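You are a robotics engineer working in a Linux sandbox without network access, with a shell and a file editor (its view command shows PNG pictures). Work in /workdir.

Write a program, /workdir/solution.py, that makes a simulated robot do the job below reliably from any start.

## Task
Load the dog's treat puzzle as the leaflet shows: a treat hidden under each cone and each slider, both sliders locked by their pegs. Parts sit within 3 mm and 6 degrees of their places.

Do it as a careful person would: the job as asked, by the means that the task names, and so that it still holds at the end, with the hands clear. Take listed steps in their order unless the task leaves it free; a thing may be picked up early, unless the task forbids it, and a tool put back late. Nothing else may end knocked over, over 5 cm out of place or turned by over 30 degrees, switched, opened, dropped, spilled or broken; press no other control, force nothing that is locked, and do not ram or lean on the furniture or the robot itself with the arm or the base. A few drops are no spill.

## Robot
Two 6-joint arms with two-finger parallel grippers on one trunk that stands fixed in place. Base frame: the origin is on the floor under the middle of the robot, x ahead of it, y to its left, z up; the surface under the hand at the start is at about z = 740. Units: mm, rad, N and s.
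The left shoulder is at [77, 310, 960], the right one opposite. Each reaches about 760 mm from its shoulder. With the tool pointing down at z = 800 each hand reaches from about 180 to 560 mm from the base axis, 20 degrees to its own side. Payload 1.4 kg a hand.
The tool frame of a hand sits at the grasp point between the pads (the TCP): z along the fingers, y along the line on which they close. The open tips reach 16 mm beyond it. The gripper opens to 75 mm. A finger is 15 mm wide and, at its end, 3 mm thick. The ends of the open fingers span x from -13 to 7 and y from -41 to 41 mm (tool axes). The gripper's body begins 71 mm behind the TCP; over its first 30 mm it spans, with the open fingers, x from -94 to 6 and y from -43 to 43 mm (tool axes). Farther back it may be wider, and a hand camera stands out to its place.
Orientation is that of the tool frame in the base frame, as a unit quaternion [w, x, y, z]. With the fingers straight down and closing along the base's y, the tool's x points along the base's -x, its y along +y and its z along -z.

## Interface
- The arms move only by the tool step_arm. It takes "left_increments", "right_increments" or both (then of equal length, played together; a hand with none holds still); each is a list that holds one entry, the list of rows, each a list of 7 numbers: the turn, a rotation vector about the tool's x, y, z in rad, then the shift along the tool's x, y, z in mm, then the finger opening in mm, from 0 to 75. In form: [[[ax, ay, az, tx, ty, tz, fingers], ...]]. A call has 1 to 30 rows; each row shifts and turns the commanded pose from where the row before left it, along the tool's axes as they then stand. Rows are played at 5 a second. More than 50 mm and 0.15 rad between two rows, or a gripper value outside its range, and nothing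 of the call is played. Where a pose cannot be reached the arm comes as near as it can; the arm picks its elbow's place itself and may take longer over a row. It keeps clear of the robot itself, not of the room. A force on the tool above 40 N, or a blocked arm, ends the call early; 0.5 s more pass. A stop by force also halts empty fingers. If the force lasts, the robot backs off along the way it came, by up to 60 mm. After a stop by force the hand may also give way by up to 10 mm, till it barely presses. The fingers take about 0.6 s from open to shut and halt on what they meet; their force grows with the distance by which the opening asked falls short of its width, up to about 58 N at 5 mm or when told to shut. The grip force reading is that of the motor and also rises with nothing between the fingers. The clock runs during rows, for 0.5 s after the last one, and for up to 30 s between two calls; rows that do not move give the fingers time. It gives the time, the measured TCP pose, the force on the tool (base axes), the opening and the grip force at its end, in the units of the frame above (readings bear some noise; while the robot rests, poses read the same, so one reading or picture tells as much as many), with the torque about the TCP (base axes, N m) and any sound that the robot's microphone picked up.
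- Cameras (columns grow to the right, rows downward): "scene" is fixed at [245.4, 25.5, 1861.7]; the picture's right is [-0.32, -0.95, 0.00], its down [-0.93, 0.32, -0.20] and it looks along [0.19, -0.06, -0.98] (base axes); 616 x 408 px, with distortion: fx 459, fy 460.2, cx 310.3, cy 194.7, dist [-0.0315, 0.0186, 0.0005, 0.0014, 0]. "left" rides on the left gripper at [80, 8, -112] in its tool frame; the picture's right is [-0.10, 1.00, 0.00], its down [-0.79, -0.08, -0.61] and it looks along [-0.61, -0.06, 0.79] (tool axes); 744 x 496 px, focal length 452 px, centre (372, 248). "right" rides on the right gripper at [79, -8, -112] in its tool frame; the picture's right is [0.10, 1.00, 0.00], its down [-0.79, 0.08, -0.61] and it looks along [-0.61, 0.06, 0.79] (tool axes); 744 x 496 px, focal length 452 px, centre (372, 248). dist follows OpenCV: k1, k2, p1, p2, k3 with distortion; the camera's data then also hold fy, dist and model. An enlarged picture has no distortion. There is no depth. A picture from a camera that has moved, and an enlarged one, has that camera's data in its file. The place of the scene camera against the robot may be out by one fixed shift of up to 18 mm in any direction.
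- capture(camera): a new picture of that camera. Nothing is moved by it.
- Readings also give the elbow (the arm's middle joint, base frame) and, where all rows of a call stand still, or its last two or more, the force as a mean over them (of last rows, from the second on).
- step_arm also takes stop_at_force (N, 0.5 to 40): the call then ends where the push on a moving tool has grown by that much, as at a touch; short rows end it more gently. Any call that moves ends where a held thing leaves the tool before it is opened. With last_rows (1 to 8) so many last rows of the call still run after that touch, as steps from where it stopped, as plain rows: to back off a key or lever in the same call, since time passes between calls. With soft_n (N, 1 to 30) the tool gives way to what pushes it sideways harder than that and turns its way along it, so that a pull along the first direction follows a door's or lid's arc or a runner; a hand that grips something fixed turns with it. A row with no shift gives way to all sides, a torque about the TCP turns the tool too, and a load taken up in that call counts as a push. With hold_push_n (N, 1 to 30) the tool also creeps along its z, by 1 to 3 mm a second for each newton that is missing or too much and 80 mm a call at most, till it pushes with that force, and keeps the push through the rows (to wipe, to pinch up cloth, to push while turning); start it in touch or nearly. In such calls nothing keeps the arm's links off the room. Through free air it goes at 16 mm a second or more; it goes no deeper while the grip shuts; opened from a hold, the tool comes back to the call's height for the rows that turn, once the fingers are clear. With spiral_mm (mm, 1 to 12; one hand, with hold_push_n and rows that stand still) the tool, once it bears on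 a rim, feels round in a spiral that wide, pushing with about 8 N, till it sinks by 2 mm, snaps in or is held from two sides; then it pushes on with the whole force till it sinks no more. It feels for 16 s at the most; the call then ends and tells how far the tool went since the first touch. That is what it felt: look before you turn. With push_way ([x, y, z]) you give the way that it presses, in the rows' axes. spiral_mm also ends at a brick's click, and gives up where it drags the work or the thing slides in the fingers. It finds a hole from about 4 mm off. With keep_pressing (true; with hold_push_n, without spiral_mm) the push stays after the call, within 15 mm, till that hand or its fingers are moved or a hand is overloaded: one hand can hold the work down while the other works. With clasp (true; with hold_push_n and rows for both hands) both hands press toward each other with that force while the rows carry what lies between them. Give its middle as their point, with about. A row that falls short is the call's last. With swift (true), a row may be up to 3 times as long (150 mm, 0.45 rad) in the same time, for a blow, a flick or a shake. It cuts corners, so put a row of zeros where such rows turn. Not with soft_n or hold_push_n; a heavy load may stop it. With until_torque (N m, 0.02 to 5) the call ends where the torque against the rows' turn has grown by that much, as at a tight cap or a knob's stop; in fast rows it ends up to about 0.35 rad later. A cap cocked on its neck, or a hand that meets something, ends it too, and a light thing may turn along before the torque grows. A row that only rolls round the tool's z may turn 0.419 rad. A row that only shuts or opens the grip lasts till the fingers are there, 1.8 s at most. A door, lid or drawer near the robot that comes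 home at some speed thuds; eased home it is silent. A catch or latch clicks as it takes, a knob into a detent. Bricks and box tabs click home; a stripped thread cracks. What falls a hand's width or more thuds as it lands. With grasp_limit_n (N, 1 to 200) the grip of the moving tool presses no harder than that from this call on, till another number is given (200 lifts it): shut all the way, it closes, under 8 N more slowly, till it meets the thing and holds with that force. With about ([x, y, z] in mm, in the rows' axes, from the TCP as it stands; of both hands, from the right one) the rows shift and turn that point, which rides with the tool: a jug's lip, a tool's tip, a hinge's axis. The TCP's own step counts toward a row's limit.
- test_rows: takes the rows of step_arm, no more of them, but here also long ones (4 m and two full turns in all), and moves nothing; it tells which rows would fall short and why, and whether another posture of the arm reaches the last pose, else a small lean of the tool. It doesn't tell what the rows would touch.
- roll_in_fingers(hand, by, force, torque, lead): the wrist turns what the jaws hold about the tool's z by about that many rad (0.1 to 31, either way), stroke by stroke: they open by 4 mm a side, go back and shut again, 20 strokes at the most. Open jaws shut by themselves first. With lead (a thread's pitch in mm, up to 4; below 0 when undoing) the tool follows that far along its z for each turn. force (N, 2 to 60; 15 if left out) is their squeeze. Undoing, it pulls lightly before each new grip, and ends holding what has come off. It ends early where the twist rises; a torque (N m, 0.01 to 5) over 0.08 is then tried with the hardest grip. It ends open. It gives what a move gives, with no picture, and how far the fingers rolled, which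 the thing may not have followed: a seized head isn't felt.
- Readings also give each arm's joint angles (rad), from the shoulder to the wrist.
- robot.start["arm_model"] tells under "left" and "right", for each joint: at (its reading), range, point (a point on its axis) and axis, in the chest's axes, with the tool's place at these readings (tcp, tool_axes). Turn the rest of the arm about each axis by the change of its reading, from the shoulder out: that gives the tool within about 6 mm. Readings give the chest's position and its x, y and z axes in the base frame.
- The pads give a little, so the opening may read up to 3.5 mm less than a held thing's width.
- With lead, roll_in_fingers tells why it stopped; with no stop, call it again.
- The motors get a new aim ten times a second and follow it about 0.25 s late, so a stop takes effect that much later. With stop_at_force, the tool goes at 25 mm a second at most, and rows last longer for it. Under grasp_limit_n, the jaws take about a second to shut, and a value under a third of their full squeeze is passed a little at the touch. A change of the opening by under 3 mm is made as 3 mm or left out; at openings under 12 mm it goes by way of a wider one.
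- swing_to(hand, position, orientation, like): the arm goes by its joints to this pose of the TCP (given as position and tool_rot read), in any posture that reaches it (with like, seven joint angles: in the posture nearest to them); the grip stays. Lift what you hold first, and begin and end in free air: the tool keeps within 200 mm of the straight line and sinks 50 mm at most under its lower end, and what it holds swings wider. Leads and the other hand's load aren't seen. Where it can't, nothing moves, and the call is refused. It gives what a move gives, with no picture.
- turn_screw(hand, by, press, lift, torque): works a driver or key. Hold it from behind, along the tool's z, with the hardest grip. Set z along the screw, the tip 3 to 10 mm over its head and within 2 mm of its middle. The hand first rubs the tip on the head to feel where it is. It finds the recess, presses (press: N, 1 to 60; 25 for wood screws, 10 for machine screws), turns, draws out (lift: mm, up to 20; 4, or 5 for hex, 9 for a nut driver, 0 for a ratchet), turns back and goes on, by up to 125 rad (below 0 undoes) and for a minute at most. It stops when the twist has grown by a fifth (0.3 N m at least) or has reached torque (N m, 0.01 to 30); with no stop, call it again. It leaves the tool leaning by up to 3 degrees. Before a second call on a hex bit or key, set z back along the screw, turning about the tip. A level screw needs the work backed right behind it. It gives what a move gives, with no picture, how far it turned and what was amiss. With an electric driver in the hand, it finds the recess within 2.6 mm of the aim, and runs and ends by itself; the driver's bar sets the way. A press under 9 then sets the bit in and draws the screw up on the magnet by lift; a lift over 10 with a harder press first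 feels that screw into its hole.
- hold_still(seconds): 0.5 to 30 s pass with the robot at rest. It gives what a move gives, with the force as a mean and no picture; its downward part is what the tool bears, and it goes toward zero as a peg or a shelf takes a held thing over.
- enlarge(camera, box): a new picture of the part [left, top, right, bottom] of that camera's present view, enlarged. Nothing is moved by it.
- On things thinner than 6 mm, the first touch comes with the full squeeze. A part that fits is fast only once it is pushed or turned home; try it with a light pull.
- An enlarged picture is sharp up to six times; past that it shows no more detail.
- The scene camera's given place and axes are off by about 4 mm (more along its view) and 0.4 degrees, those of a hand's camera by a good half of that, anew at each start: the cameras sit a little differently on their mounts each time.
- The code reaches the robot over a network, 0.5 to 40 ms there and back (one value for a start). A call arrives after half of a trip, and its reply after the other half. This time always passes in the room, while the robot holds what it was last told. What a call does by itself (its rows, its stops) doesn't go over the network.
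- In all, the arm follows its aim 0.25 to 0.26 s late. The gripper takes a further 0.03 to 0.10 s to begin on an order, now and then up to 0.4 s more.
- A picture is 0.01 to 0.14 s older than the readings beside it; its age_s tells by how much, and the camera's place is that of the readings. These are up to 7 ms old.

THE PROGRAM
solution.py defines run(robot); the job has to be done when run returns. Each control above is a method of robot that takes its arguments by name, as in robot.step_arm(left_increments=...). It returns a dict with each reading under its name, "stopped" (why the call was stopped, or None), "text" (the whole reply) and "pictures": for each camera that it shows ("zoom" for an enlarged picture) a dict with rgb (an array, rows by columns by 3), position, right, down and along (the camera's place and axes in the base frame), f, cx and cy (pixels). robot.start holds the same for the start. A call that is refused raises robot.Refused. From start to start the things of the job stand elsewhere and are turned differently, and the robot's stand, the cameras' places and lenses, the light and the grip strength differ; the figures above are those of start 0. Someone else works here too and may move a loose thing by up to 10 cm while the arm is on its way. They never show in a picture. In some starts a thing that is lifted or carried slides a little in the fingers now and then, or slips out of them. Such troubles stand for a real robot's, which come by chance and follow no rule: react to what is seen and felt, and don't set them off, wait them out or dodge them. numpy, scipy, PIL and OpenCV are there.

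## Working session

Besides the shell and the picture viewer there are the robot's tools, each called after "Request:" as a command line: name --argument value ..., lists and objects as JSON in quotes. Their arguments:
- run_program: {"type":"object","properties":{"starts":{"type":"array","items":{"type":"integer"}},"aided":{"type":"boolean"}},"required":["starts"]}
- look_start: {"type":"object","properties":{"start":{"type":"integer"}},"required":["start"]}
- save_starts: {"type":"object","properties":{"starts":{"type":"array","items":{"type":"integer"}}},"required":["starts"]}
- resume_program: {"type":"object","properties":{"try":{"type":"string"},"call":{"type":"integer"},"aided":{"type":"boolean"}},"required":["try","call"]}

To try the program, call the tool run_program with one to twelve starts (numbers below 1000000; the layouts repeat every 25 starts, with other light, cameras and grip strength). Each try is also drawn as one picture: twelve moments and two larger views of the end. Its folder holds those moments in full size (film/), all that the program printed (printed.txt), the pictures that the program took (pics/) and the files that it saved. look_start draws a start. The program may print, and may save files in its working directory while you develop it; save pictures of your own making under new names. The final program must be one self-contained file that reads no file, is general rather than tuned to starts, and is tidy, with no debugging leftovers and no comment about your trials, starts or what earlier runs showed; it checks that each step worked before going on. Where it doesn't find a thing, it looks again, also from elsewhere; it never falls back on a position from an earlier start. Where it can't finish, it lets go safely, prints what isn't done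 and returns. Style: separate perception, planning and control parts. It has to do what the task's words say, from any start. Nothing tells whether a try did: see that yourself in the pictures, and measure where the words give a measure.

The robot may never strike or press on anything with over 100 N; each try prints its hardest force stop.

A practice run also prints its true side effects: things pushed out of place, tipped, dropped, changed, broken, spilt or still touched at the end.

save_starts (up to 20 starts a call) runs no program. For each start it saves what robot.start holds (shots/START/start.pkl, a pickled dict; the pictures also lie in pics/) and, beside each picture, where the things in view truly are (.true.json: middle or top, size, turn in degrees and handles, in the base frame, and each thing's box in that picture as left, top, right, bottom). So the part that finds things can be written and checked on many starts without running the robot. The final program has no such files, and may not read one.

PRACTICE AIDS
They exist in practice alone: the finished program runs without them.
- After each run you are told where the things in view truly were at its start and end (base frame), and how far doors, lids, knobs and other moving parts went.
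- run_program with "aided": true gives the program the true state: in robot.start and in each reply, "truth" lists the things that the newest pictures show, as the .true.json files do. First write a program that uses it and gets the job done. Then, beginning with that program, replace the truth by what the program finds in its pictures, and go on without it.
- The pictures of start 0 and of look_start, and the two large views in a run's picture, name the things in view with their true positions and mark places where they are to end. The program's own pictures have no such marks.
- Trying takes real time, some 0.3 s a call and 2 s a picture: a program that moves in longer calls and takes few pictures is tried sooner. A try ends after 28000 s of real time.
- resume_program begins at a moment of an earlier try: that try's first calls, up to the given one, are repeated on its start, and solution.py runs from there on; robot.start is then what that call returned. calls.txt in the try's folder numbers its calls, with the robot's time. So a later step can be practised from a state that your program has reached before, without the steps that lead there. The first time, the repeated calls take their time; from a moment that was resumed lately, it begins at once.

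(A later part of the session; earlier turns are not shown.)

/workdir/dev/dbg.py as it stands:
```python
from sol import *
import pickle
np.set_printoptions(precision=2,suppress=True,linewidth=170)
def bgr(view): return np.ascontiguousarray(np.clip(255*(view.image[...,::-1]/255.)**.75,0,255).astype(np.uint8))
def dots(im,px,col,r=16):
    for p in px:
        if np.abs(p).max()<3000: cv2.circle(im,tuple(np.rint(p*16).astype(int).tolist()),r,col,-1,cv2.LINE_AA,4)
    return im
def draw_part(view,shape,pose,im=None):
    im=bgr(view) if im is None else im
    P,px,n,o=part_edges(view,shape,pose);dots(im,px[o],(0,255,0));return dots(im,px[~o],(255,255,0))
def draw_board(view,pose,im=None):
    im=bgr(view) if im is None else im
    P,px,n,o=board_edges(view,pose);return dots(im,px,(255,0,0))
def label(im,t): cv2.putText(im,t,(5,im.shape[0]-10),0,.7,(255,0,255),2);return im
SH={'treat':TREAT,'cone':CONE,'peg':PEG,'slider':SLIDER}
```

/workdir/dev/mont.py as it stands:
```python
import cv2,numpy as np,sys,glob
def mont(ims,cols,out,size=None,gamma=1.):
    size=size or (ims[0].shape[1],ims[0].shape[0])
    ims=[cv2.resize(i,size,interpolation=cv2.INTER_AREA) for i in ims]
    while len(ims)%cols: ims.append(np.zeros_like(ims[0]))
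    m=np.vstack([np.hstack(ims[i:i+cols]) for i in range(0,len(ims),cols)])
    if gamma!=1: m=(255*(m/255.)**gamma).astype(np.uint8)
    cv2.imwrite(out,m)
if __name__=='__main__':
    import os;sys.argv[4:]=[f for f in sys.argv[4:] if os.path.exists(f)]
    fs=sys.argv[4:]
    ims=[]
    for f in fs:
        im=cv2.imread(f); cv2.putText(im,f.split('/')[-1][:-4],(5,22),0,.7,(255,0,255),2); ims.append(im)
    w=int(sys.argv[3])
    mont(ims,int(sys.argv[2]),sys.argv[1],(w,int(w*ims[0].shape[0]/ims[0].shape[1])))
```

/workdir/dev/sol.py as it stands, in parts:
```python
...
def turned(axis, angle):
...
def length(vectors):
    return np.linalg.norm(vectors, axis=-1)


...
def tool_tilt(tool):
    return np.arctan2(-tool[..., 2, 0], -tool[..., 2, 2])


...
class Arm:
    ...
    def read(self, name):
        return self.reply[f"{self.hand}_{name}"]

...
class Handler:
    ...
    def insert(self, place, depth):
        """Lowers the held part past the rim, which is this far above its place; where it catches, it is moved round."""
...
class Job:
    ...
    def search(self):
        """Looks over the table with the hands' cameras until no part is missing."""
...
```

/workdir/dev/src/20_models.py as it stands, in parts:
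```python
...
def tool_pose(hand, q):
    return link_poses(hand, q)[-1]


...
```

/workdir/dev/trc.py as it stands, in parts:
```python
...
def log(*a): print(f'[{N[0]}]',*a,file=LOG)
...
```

View /tmp/m.png

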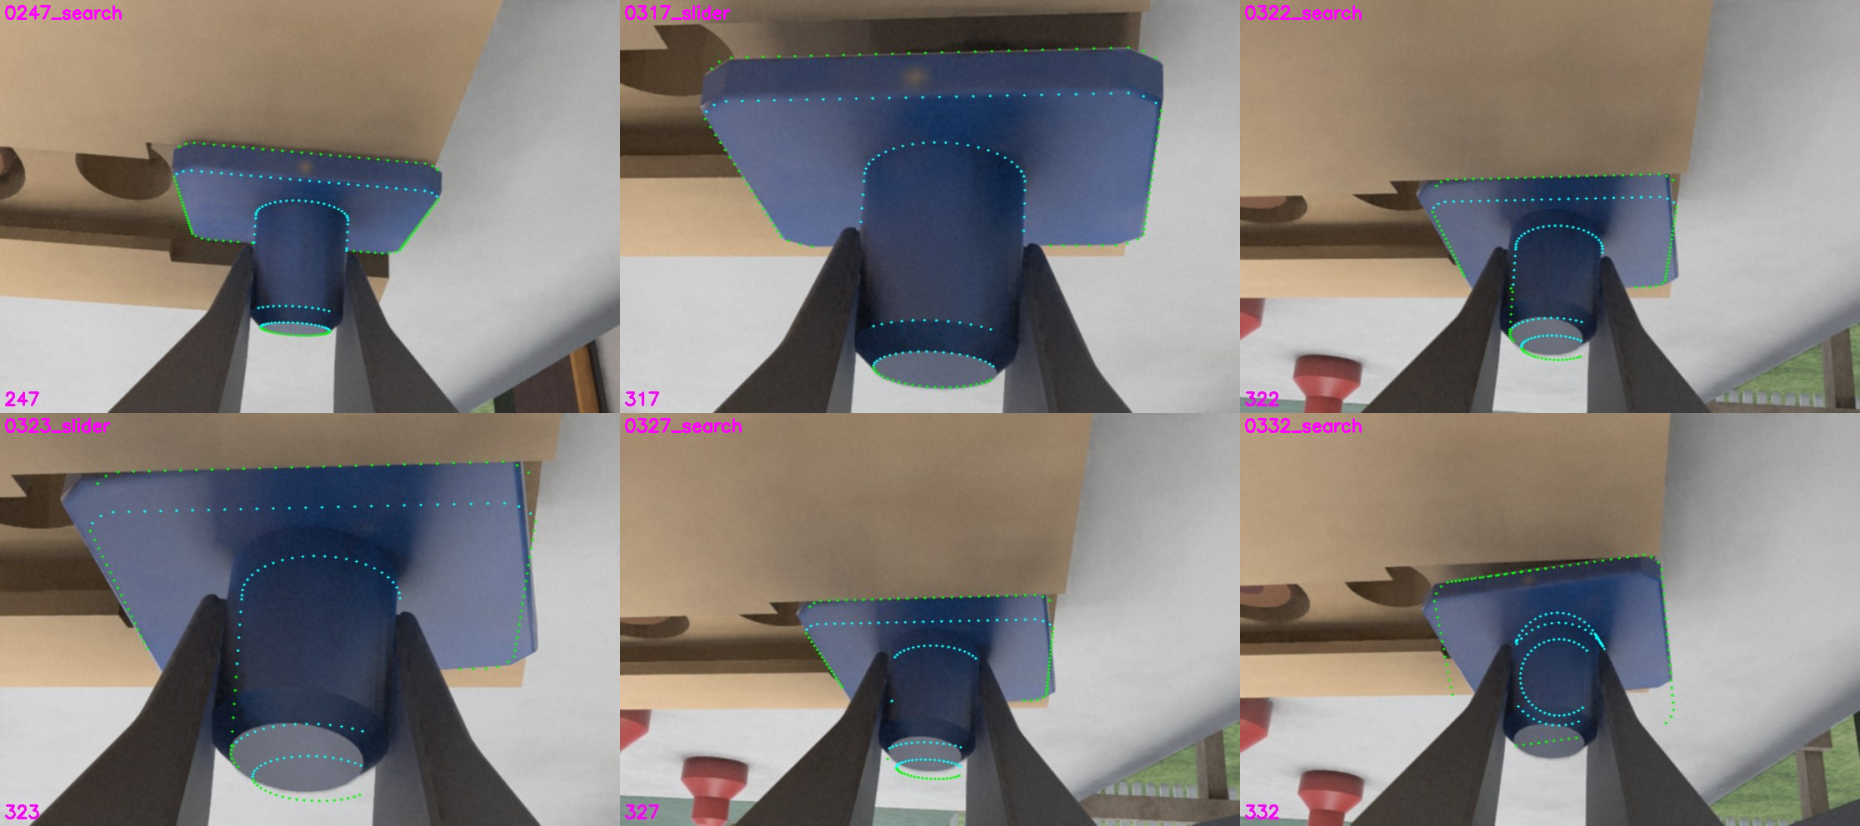

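```bash
cd /workdir/dev; cat > ins.py <<'E'
import sys,glob,os,re
sys.path.insert(0,'/workdir/dev');os.chdir('/tmp')
from trc import *
pat=re.compile(r'\[(\d+)\]   step (\w) n=(\d+) t=\d+ .*?F=\[([^\]]*)\].*lag \[([^\]]*)\] q \[([^\]]*)\]')
rows=[]
for d in sorted(sum((glob.glob(f'/workdir/runs/{a}*') for a in sys.argv[2:]),[])):
    if not os.path.exists(d+'/log.txt'): continue
    L=open(d+'/log.txt').read().split('\n');yaw=0;shape=None;cur=None
    for i,l in enumerate(L):
        t=l.split()
        if len(t)<2: continue
        if t[1]=='SURVEY': yaw=np.radians(float(re.search(r'\] (-?[\d.]+) \[',l)[1]))
        if t[1]=='fit' and t[2]!='board': shape=t[2]
        m=pat.match(l)
        if m: last=m
        if t[1]=='INSERT':
            q=np.radians(np.array(last[6].split(),float));tool=tool_pose('left' if last[2]=='l' else 'right',q);tb=turned(Z,-yaw)@tool
            cur=dict(run=os.path.basename(d),n=t[0],shape=shape,ang=np.degrees(np.arcsin(abs(tb[0,1]))),tilt=np.degrees(tool_tilt(tool)),ev=[],F=0);rows.append(cur)
        if cur is not None:
            if m: cur['F']=max(cur['F'],length(np.array(m[4].split(),float)))
            if t[1] in ('STIR','SEAT','SETBACK'): cur['ev'].append(t[1] if t[1]!='SETBACK' else 'X:'+' '.join(t[4:6]))
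            if t[1] in ('SETBACK','SLIDE','RELEASE'): cur=None
R=[r for r in rows if r['shape']==sys.argv[1]]
for lo,hi in ((0,20),(20,45),(45,70),(70,91)):
    S=[r for r in R if lo<=r['ang']<hi]
    print(lo,hi,len(S),Counter(' '.join(r['ev']) for r in S).most_common())
for r in R:
    if any(e.startswith('X') for e in r['ev']) or len(r['ev'])>2: print(r['run'],r['n'],round(r['ang']),'tilt',round(r['tilt']),r['ev'],round(r['F']))
E
for s in slider peg cone; do echo == $s; python3 ins.py $s 041 043 050 052 058 059; done
```

```text
== slider
0 20 26 [('SEAT', 20), ('STIR SEAT', 5), ('STIR SEAT STIR SEAT STIR STIR X:does not', 1)]
20 45 23 [('SEAT', 18), ('STIR SEAT', 4), ('STIR STIR STIR SEAT', 1)]
45 70 40 [('SEAT', 34), ('STIR SEAT X:has shifted', 3), ('STIR STIR SEAT', 2), ('STIR SEAT', 1)]
70 91 30 [('SEAT', 19), ('SEAT X:has shifted', 5), ('STIR SEAT X:has shifted', 4), ('STIR SEAT', 2)]
041_start77 [373] 50 tilt 21 ['STIR', 'SEAT', 'X:has shifted'] 12
041_start81 [382] 83 tilt 1 ['SEAT', 'X:has shifted'] 11
041_start82 [272] 47 tilt 30 ['STIR', 'SEAT', 'X:has shifted'] 15
043_start102 [464] 61 tilt 20 ['STIR', 'SEAT', 'X:has shifted'] 8
043_start106 [318] 87 tilt 24 ['STIR', 'SEAT', 'X:has shifted'] 7
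043_start109 [370] 51 tilt 37 ['STIR', 'STIR', 'SEAT'] 8
052_start131 [393] 83 tilt 24 ['STIR', 'SEAT', 'X:has shifted'] 5
058_start194 [229] 39 tilt 32 ['STIR', 'STIR', 'STIR', 'SEAT'] 6
058_start194 [351] 79 tilt 20 ['SEAT', 'X:has shifted'] 8
058_start44 [264] 52 tilt 31 ['STIR', 'STIR', 'SEAT'] 7
059_start38 [324] 5 tilt -5 ['STIR', 'SEAT', 'STIR', 'SEAT', 'STIR', 'STIR', 'X:does not'] 27
059_start46 [235] 89 tilt 27 ['STIR', 'SEAT', 'X:has shifted'] 12
059_start46 [256] 89 tilt 43 ['STIR', 'SEAT', 'X:has shifted'] 13
059_start46 [299] 81 tilt 20 ['SEAT', 'X:has shifted'] 13
059_start46 [314] 81 tilt 38 ['SEAT', 'X:has shifted'] 23
059_start46 [343] 73 tilt 22 ['SEAT', 'X:has shifted'] 18
== peg
0 20 27 [('SEAT', 26), ('STIR SEAT', 1)]
20 45 66 [('SEAT', 62), ('STIR SEAT', 4)]
45 70 6 [('SEAT', 4), ('STIR SEAT', 2)]
70 91 7 [('SEAT', 5), ('STIR SEAT', 2)]
== cone
0 20 32 [('SEAT', 31), ('STIR SEAT', 1)]
20 45 46 [('SEAT', 44), ('STIR SEAT', 2)]
45 70 51 [('SEAT', 49), ('STIR SEAT', 2)]
70 91 29 [('SEAT', 28), ('STIR SEAT', 1)]
```

```bash
cd /workdir; n=$(grep -n "^\[324\] INSERT" runs/059_start38/log.txt | head -1 | cut -d: -f1); tail -n +$((n-12)) runs/059_start38/log.txt | grep -E "held|step|[A-Z]{4}|fit board" | grep -v -E "seated" | sed -e 's/ held \[[^]]*\] ax \[[^]]*\]//' | cut -c1-150 | head -75; ls runs/059_start38/state | tr '\n' ' '; ls runs/059_start46/state | tr '\n' ' '; cat dev/res.py; sed -n '/^class Board/,/^BOARD/p' dev/src/20_models.py; sed -n '/^LEAFLET_LEAN/,$p' dev/src/20_models.py
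```

```text
[318]  SEARCH slider 53/182 [ 1.7  -8.08  1.    2.62 -4.02  1.03]
[319]   on board [132.55  47.04  85.92] axis [0.37 0.36] yaw 179.4
[319] ALIGN
[320]   step r n=13 t=464  F=[-0.1 -0.7  0.6] w=21.1 g=18.8 lag [-1.53  0.27 -0.48] q [ 12.  19. 125.  41.   0.   3.]
[321]  fit board 135/138 [-0.13  0.06  0.03  0.23  0.23 -0.02]
[323]  SEARCH slider 80/169 [-3.98 17.23  0.76 -5.41 -4.76  8.57]
[324]   on board [135.87  49.81  39.23] axis [-0.02  0.23] yaw 179.2
[324] INSERT
[324] ALIGN
[325]   step r n=4 t=468  F=[ 2.3  0.4 -0.3] w=21.1 g=19.3 lag [-0.   -0.14  0.18] q [ 13.  20. 125.  40.   1.   2.]
[326]  fit board 129/133 [-0.08  0.01  0.23 -0.59  1.77 -0.04]
[328]  SEARCH slider 69/188 [ 0.05  0.04  0.48 -0.14 -4.34  3.09]
[329]   on board [133.75  51.55  36.12] axis [ 0.   -0.08] yaw 179.9
[330]   step r n=4 t=471  F=[-1.6 -0.5  0.7] w=21.1 g=18.3 lag [ 0.67 -0.4   0.03] q [ 13.  20. 124.  40.   1.   2.]
[331]  fit board 129/132 [ 0.02  0.02 -0.09  0.33 -0.15 -0.18]
[333]  SEARCH slider 76/187 [-0.04 -1.14  0.76  2.11 -3.74 -0.42]
[334]   on board [133.63  50.53  36.2 ] axis [ 0.01 -0.12] yaw -179.3
[335]   step r n=9 t=477  F=[ 0.2  0.9 12.1] w=21.1 g=18.8 lag [-0.18 -0.78  4.74] q [ 13.  20. 125.  39.   1.   2.]
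[335] STIR 2
[336]   step r n=21 t=481  F=[ 3.3 -0.6 13.6] w=21.1 g=18.5 lag [-0.48  0.12  3.34] q [ 13.  21. 125.  39.   0.   2.]
[336] SEAT
[337]   step r n=9 t=484  F=[ 3.2  0.1 16.6] w=21.1 g=19.7 lag [-2.2  -0.5   5.59] q [ 13.  22. 125.  39.   1.   2.]
[338]  fit board 105/111 [ 0.02 -0.03 -0.02  0.29  0.04 -1.02]
[340]  SEARCH slider 82/175 [  3.14 -15.04  -0.52   3.72  -3.35   5.89]
[341]   on board [136.45  50.19  29.8 ] axis [-3.14 -0.81] yaw 179.7
[341] ALIGN
[342]   step r n=5 t=488  F=[1.6 0.5 0. ] w=21.1 g=20.0 lag [-0.12  0.35 -0.93] q [ 13.  18. 127.  37.   0.   2.]
[343]  fit board 121/126 [ 0.1  -0.01 -0.13  0.38 -1.07  1.23]
[345]  SEARCH slider 75/155 [  5.7  -24.08  -0.08   2.99  -4.34   2.21]
[346]   on board [136.69  49.24  36.89] axis [-1.47 -0.22] yaw 179.9
[347]   step r n=4 t=491  F=[ 1.3  0.  -0.7] w=21.1 g=19.8 lag [-0.67 -0.05 -0.57] q [ 13.  18. 128.  35.   0.   1.]
[348]  fit board 124/130 [ 0.02 -0.06 -0.11  0.61 -0.39  0.26]
[350]  SEARCH slider 84/191 [-1.83  8.08 -0.78  1.84 -4.05  3.55]
[351]   on board [136.95  49.95  36.78] axis [-1.77  0.1 ] yaw 180.0
[352]   step r n=4 t=496  F=[ 1.6 -0.1 -1. ] w=21.1 g=19.4 lag [-0.67  0.14  0.09] q [ 13.  17. 130.  33.   1.   2.]
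[353]  fit board 128/135 [-0.1  -0.06  0.22 -0.22  1.51 -0.2 ]
[355]  SEARCH slider 63/174 [  3.86 -16.37  -0.54   6.71  -4.12  -0.57]
[356]   on board [135.77  51.06  37.38] axis [-0.74  0.04] yaw 179.9
[357]   step r n=4 t=500  F=[-1.   0.1  2.7] w=21.1 g=19.4 lag [-0.76 -0.89  0.56] q [ 13.  16. 130.  33.   1.   2.]
[358]  fit board 132/140 [ 0.1   0.01 -0.07 -0.02 -0.03 -0.2 ]
[360]  SEARCH slider 64/175 [  3.47 -14.81  -1.32   6.49  -4.05  -0.05]
[361]   on board [135.1   50.99  37.03] axis [-0.55 -0.23] yaw -179.9
[362]   step r n=4 t=504  F=[ 0.4 -0.1  1.7] w=21.1 g=19.8 lag [-0.81 -0.55  0.99] q [ 13.  16. 130.  33.   1.   2.]
[363]  fit board 134/140 [ 0.01 -0.01  0.13 -0.01  0.54  0.03]
[365]  SEARCH slider 71/174 [  3.23 -13.74  -1.26   5.29  -4.52   1.85]
[366]   on board [134.79  50.95  36.88] axis [-0.01 -0.49] yaw -179.8
[367]   step r n=4 t=508  F=[-0.8  0.1  2.3] w=21.1 g=19.8 lag [-0.54 -0.68  1.07] q [ 13.  16. 130.  33.   1.   2.]
[368]  fit board 130/135 [ 0.11 -0.03 -0.02  0.19  0.12  0.49]
[370]  SEARCH slider 58/174 [  3.88 -15.77  -0.37   7.02  -3.58  -0.74]
[371]   on board [135.1   51.    36.98] axis [-0.49 -0.62] yaw -179.9
[372]   step r n=9 t=513  F=[ 0.5 -0.8 17.5] w=21.1 g=19.8 lag [ 0.67 -0.66  4.36] q [ 13.  17. 131.  31.   1.   1.]
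[372] STIR 2.5
[373]   step r n=21 t=518  F=[ 1.7 -0.9 10.8] w=21.1 g=20.0 lag [ 0.27 -0.16  2.46] q [ 13.  18. 131.  31.   0.   1.]
[373] SEAT
[374]   step r n=9 t=520  F=[ 2.6 -1.8 26.7] w=21.1 g=20.0 lag [-2.7  -0.6   7.23] q [ 13.  18. 131.  31.   0.   1.]
[375]  fit board 56/118 [-0.07 -0.05  0.08 -0.4  -0.28 -2.67]
[377]  SEARCH slider 64/164 [ 2.25 -8.77 -0.38  7.65 -3.38 -3.16]
[378]   on board [129.78  49.64  32.92] axis [-0.37 -0.22] yaw -177.0
[378] ALIGN
[379]   step r n=5 t=524  F=[1.1 0.4 1.4] w=21.1 g=19.4 lag [ 2.47  0.76 -0.75] q [ 13.  16. 132.  30.   0.   3.]
[380]  fit board 38/139 [-0.12  0.02 -0.04 -1.1  -0.82  1.72]
[382]  SEARCH slider 69/147 [  4.46 -22.2   -0.25   1.37  -4.68  -3.06]
[383]   on board [133.99  48.81  32.92] axis [ 0.54 -0.04] yaw 180.0
[384]   step r n=4 t=528  F=[-0.5  0.9 -0.2] w=21.1 g=20.1 lag [ 1.42  1.31 -0.4 ] q [ 13.  16. 131.  31.   0.   3.]
[385]  fit board 126/133 [-0.09  0.06 -0.07  0.02 -0.72 -0.21]
[387]  SEARCH slider 96/179 [ 1.15 -6.65  0.49  2.   -4.62 -5.32]
[388]   on board [132.29  48.26  35.61] axis [0.48 0.19] yaw 177.4
[389]   step r n=4 t=532  F=[-0.8 -0.6 -0.2] w=21.1 g=19.2 lag [ 0.21  0.94 -0.8 ] q [ 13.  16. 132.  31.  -0.   1.]
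[390]  fit board 120/127 [-0.06  0.02  0.2  -0.07  0.77 -0.24]
[392]  SEARCH slider 93/164 [  4.21 -17.6   -0.82   2.95  -4.39  -4.45]
[393]   on board [133.88  49.3   35.33] axis [0.21 0.49] yaw 177.3
[394]   step r n=4 t=536  F=[ 0.2 -0.4  0.3] w=21.1 g=19.4 lag [ 0.6   0.76 -0.46] q [ 13.  17. 131.  31.   0.  -1.]
[395]  fit board 114/120 [-0.14  0.    0.11 -0.33  0.77  0.01]
[397]  SEARCH slider 72/169 [ 1.76 -7.41 -0.6   4.97 -3.55 -6.04]
[398]   on board [133.21  49.94  35.4 ] axis [-0.09  0.11] yaw -176.9
0000_step.pkl 0020_step.pkl 0038_step.pkl 0052_place.pkl 0063_placed.pkl 0063_step.pkl 0082_place.pkl 0096_placed.pkl 0096_step.pkl 0119_place.pkl 0136_placed.pkl 0136_step.pkl 0155_place.pkl 0166_placed.pkl 0166_step.pkl 0188_place.pkl 0205_placed.pkl 0205_step.pkl 0230_place.pkl 0264_placed.pkl 0264_step.pkl 0293_step.pkl 0314_place.pkl 0407_step.pkl 0420_step.pkl 0440_place.pkl 0468_placed.pkl 0468_step.pkl 0489_place.pkl 0513_placed.pkl 0513_step.pkl 0535_place.pkl 0536_step.pkl 0541_place.pkl 0542_step.pkl 0547_place.pkl 0552_step.pkl 0557_place.pkl 0558_step.pkl 0587_step.pkl 0606_place.pkl 0624_placed.pkl 0624_step.pkl 0647_place.pkl 0674_placed.pkl 0674_step.pkl 0692_place.pkl 0714_placed.pkl 0714_step.pkl 0733_place.pkl 0748_placed.pkl 0748_step.pkl 0000_step.pkl 0020_step.pkl 0039_step.pkl 0054_place.pkl 0065_placed.pkl 0065_step.pkl 0088_place.pkl 0099_placed.pkl 0099_step.pkl 0118_place.pkl 0130_placed.pkl 0130_step.pkl 0151_place.pkl 0174_placed.pkl 0174_step.pkl 0192_place.pkl 0209_placed.pkl 0209_step.pkl 0229_place.pkl 0248_place.pkl 0248_step.pkl 0266_step.pkl 0273_step.pkl 0293_place.pkl 0308_place.pkl 0308_step.pkl 0333_step.pkl 0337_place.pkl 0337_step.pkl 0355_step.pkl 0358_step.pkl 0361_step.pkl 0364_step.pkl 0367_step.pkl 0370_step.pkl 0373_step.pkl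 0376_step.pkl import sys,os
os.system('python3 /workdir/dev/build.py')
run,n=sys.argv[1:3]
open('/workdir/solution.py','w').write(f'''import sys
sys.path.insert(0,'/workdir/dev')
from trc import *
def run(robot):
    job,_=restore(Proxy(robot),'/workdir/runs/{run}/state/{int(n):04d}_step.pkl')
    job.setbacks=[]
    {sys.argv[3] if len(sys.argv)>3 else 'pass'}
    job.do()
''')
class Board:
    """The puzzle board: x runs along its channels, and z = 0 is its underside."""
    HALF_LENGTH, HALF_WIDTH, TOP, SEAT, FLOOR = 160.0, 100.0, 33.0, 22.0, 8.3
    CHANNEL_Y, CHANNEL_END, LIP_END, ENTRY_HALF, LIP_HALF = 50.0, 19.8, 100.1, 22.68, 17.62
    WELL_X, WELL_RADIUS, PEG_X, PEG_RADIUS = 48.0, 17.25, 90.0, 11.34
    POCKET_X, POCKET_Y, POCKET_RADIUS = 95.0, -50.0, 24.25

    def __init__(self):
        self.outline = np.array([(x * self.HALF_LENGTH, y * self.HALF_WIDTH, self.TOP)
                                 for x, y in ((1, 1), (-1, 1), (-1, -1), (1, -1))])
        self.block = Solids([plate(self.HALF_LENGTH, self.HALF_WIDTH, 0.1, self.TOP)])
        groups = list(self._lines()) + list(self._rims())
        self.points, self.outward = (np.vstack([group[i] for group in groups]) for i in (0, 1))
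        self.outer = np.concatenate([np.full(len(group[0]), group[2]) for group in groups])

    def _lines(self):
        top, middle, end = self.TOP, self.CHANNEL_Y, self.HALF_LENGTH
        entry, lip = self.ENTRY_HALF, self.LIP_HALF
        lines = [((end, -99, top), (end, middle - entry - 1, top), (1, 0), True),
                 ((end, middle + entry + 1, top), (end, 99, top), (1, 0), True),
                 ((end, middle - entry + 2, self.SEAT), (end, middle + entry - 2, self.SEAT), (1, 0), True),
                 ((self.CHANNEL_END, middle - lip + 1, top), (self.CHANNEL_END, middle + lip - 1, top), (1, 0), False)]
        for s in (1, -1):
            lines += [((0, s * self.HALF_WIDTH, top), (end - 1, s * self.HALF_WIDTH, top), (0, s), True),
                      ((self.LIP_END + 1, middle + s * entry, top), (end - 1, middle + s * entry, top), (0, -s), False),
                      ((self.CHANNEL_END + 1, middle + s * lip, top), (self.LIP_END - 1, middle + s * lip, top),
                       (0, -s), False),
                      ((self.LIP_END, middle + s * (lip + 1), top), (self.LIP_END, middle + s * (entry - 1), top),
                       (1, 0), False)]
        for (start, stop, outward, outer), mirror in itertools.product(lines, ([1, 1, 1], [-1, 1, 1])):
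            points = along(start, stop, 5 if outer else 3.5)
            yield points * mirror, np.tile((*outward, 0.0), (len(points), 1)) * mirror, outer

    def _rims(self):
        rims = [(s * self.POCKET_X, self.POCKET_Y, z, r) for s in (-1, 0, 1)
                for z, r in ((self.TOP, self.POCKET_RADIUS), (self.SEAT, self.WELL_RADIUS))]
        rims += [(s * x, self.CHANNEL_Y, self.SEAT, r) for s in (-1, 1)
                 for x, r in ((self.WELL_X, self.WELL_RADIUS), (self.PEG_X, self.PEG_RADIUS))]
        for x, y, z, radius in rims:
            rim = circle(radius, 0, round(1.8 * radius))
            yield rim + (x, y, z), -unit(rim), False

    def surface(self, points, margin=0.0):
        """Height of the board under these points, with its walls moved out by the margin."""
        x, y = np.abs(points[..., 0]), points[..., 1]
        across = np.abs(y - self.CHANNEL_Y)
        pocket = np.hypot(np.minimum(x, np.abs(x - self.POCKET_X)), y - self.POCKET_Y) + margin
        channel = (x > self.CHANNEL_END + margin) & (
            across + margin < np.where(x > self.LIP_END + margin, self.ENTRY_HALF, self.LIP_HALF))
        hole = ((pocket < self.WELL_RADIUS) | (np.hypot(x - self.WELL_X, across) + margin < self.WELL_RADIUS)
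                | (np.hypot(x - self.PEG_X, across) + margin < self.PEG_RADIUS))
        beside = (x > self.HALF_LENGTH + margin) | (np.abs(y) > self.HALF_WIDTH + margin)
        return np.select([beside, hole, channel | (pocket < self.POCKET_RADIUS)], [0, self.FLOOR, self.SEAT], self.TOP)

    def shown(self, points, eye):
        """Which of these points the board itself does not hide from the eye."""
        points = points + 0.6 * UP
        reach = np.clip((self.TOP - points[:, 2]) / np.maximum(eye[2] - points[:, 2], 1e-3), 0, 1)
        rays = points[:, None] + (eye - points)[:, None] * np.outer(reach, np.linspace(0, 1, 12))[..., None]
        return np.all(self.surface(rays) <= np.maximum(rays[..., 2], 0), 1)


BOARD = Board()
LEAFLET_LEAN = np.radians(26.8)


@dataclass(eq=False)
class Slot:
    """A part's place on the board: where it is lowered past the rim, and where it ends."""
    name: str
    shape: Shape
    entry: np.ndarray
    home: np.ndarray
    rim: float
    cover: "Slot" = None


def puzzle_slots():
    def drop_in(name, shape, x, y, floor, rim, cover=None):
        return Slot(name, shape, moved(x, y, floor), moved(x, y, floor), rim, cover)

    b, slots = BOARD, []
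    for number, s in enumerate((-1, 1), 1):
        slider = Slot(f"slider {number}", SLIDER, *(moved(s * x, b.CHANNEL_Y, b.SEAT) for x in (134, b.WELL_X)), b.TOP)
        slots += [drop_in(f"treat under {slider.name}", TREAT, s * b.WELL_X, b.CHANNEL_Y, b.FLOOR, b.TOP, slider),
                  slider, drop_in(f"peg behind {slider.name}", PEG, s * b.PEG_X, b.CHANNEL_Y, b.FLOOR, b.SEAT)]
    for number, s in enumerate((-1, 0, 1), 1):
        cone = drop_in(f"cone {number}", CONE, s * b.POCKET_X, b.POCKET_Y, b.SEAT, b.TOP)
        slots += [drop_in(f"treat under {cone.name}", TREAT, s * b.POCKET_X, b.POCKET_Y, b.FLOOR, b.TOP, cone), cone]
    return slots


SLOTS = puzzle_slots()
```

```bash
cd /workdir/dev; D=../runs/059_start38; grep -E "^\[(30[0-9]|31[0-9])\]" $D/log.txt | grep -v seated | cut -c1-170; ls $D/d | grep -E "^03(0[5-9]|1[0-9]|2[0-9])" | grep jpg | tr '\n' ' '; python3 mont.py /tmp/m.png 3 620 $D/d/0311_slider.jpg $D/d/0314_slider.jpg $D/d/0317_slider.jpg $D/d/0318_search.jpg $D/d/0324_slider.jpg $D/d/0334_slider.jpg
```

```text
[300]   step r n=15 t=434  F=[-1.3 -0.8  1.5] w=74.9 g=0.0 lag [-0.33 -0.12 -1.87] q [ 14.  22. 104.  39.   0.   3.]
[301]  refind board 218/223 [-0.11  0.05  0.14  0.18  0.74 -0.14]
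[302] SURVEY board [ 429.72 -192.78] -176.0 [('p', 579, -390), ('p', 621, 89), ('c', 483, -463), ('c', 495, 33), ('c', 516, 131), ('s', 270, 0)] placed t[0.1 0.6] t[-0.1 
[302] TRANSFER ('right', 'slider', array([270.,   0., 740.]), 'tilt', -5, 'slider 2', np.float64(0.19))
[302] PICK
[303]   step r n=20 t=440  F=[-0.9 -0.8  0.1] w=43.3 g=0.1 lag [ 1.59 -1.52 -1.12] q [50. 39. 90. 54. -3. 42.]
[304]  slide [-1.59 -0.87 -1.15] 0.82
[305]  fit slider 151/259 [ 0.36  0.49 -0.   -1.38 -0.22  3.89] at [267.03  -1.09 742.74]
[306]   step r n=8 t=443  F=[-0.7 -0.9  1. ] w=43.3 g=0.1 lag [-0.46 -0.77 -0.15] q [50. 40. 94. 48. -4. 44.]
[307]  fit slider 150/273 [ 0.08 -0.05  0.09  0.14  0.29 -0.2 ] at [267.16  -0.8  742.6 ]
[308]   step r n=8 t=446  F=[-0.2 -0.2  1.8] w=43.3 g=0.0 lag [-0.16 -0.12  0.9 ] q [50. 43. 95. 45. -4. 44.]
[309]  fit slider 156/260 [ 0.02  0.06 -0.74 -0.05  0.54  0.05] at [267.11  -0.26 742.64]
[310]   step r n=3 t=449 {'grasp_limit_n': 20} F=[0.7 1.1 1.8] w=21.1 g=19.4 lag [-0.46  0.38  0.4 ] q [50. 43. 96. 44. -4. 45.]
[311]   step r n=7 t=451  F=[0.2 0.7 0.6] w=21.1 g=18.8 lag [-0.61  0.89 -1.67] q [51. 40. 94. 49. -4. 45.]
[312]  fit slider 97/197 [ 0.06 -0.05 -0.83 -0.06  0.02  0.  ] at [266.39   0.52 765.99]
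[313]  SEARCH slider 66/198 [-2.33 16.55  0.33 -1.78 -3.91  3.27]
[314]  fit slider 44/199 [-0.09 -0.2   0.61 -0.29  0.35 -0.14] at [264.38  -3.06 769.1 ]
[314]   held [-4.07  0.   33.05] ax [ 0.09 -0.   -1.  ] on board [ 149.66 -204.07   26.05] axis [-0.5   0.48] yaw 176.1
[314] PLACE
[315]   step r n=19 t=458  F=[ 0.3 -0.5  0.4] w=21.1 g=19.0 lag [-0.12  1.11  0.84] q [ 13.  13. 120.  51.  -0.   3.]
[316]  refind board 176/177 [-0.24  0.29 -0.03 -1.75 -2.32 -0.97]
[317]  fit slider 94/178 [ 0.02  0.02  0.26 -0.03 -0.01  0.04] at [ 299.36 -250.75  825.87]
[318]  SEARCH slider 53/182 [ 1.7  -8.08  1.    2.62 -4.02  1.03]
[319]  fit slider 49/181 [ 0.24 -0.56 -0.07  0.36  0.04 -0.6 ] at [ 302.36 -254.72  826.27]
[319]   held [-4.07  0.01 33.05] ax [ 0.09 -0.   -1.  ] on board [132.55  47.04  85.92] axis [0.37 0.36] yaw 179.4
[319] ALIGN
0305_slider.jpg 0307_slider.jpg 0309_slider.jpg 0312_slider.jpg 0313_search.jpg 0314_slider.jpg 0316_board.jpg 0317_slider.jpg 0318_search.jpg 0319_slider.jpg 0321_board.jpg 0322_slider.jpg 0323_search.jpg 0324_slider.jpg 0326_board.jpg 0327_slider.jpg 0328_search.jpg 0329_slider.jpg 
```

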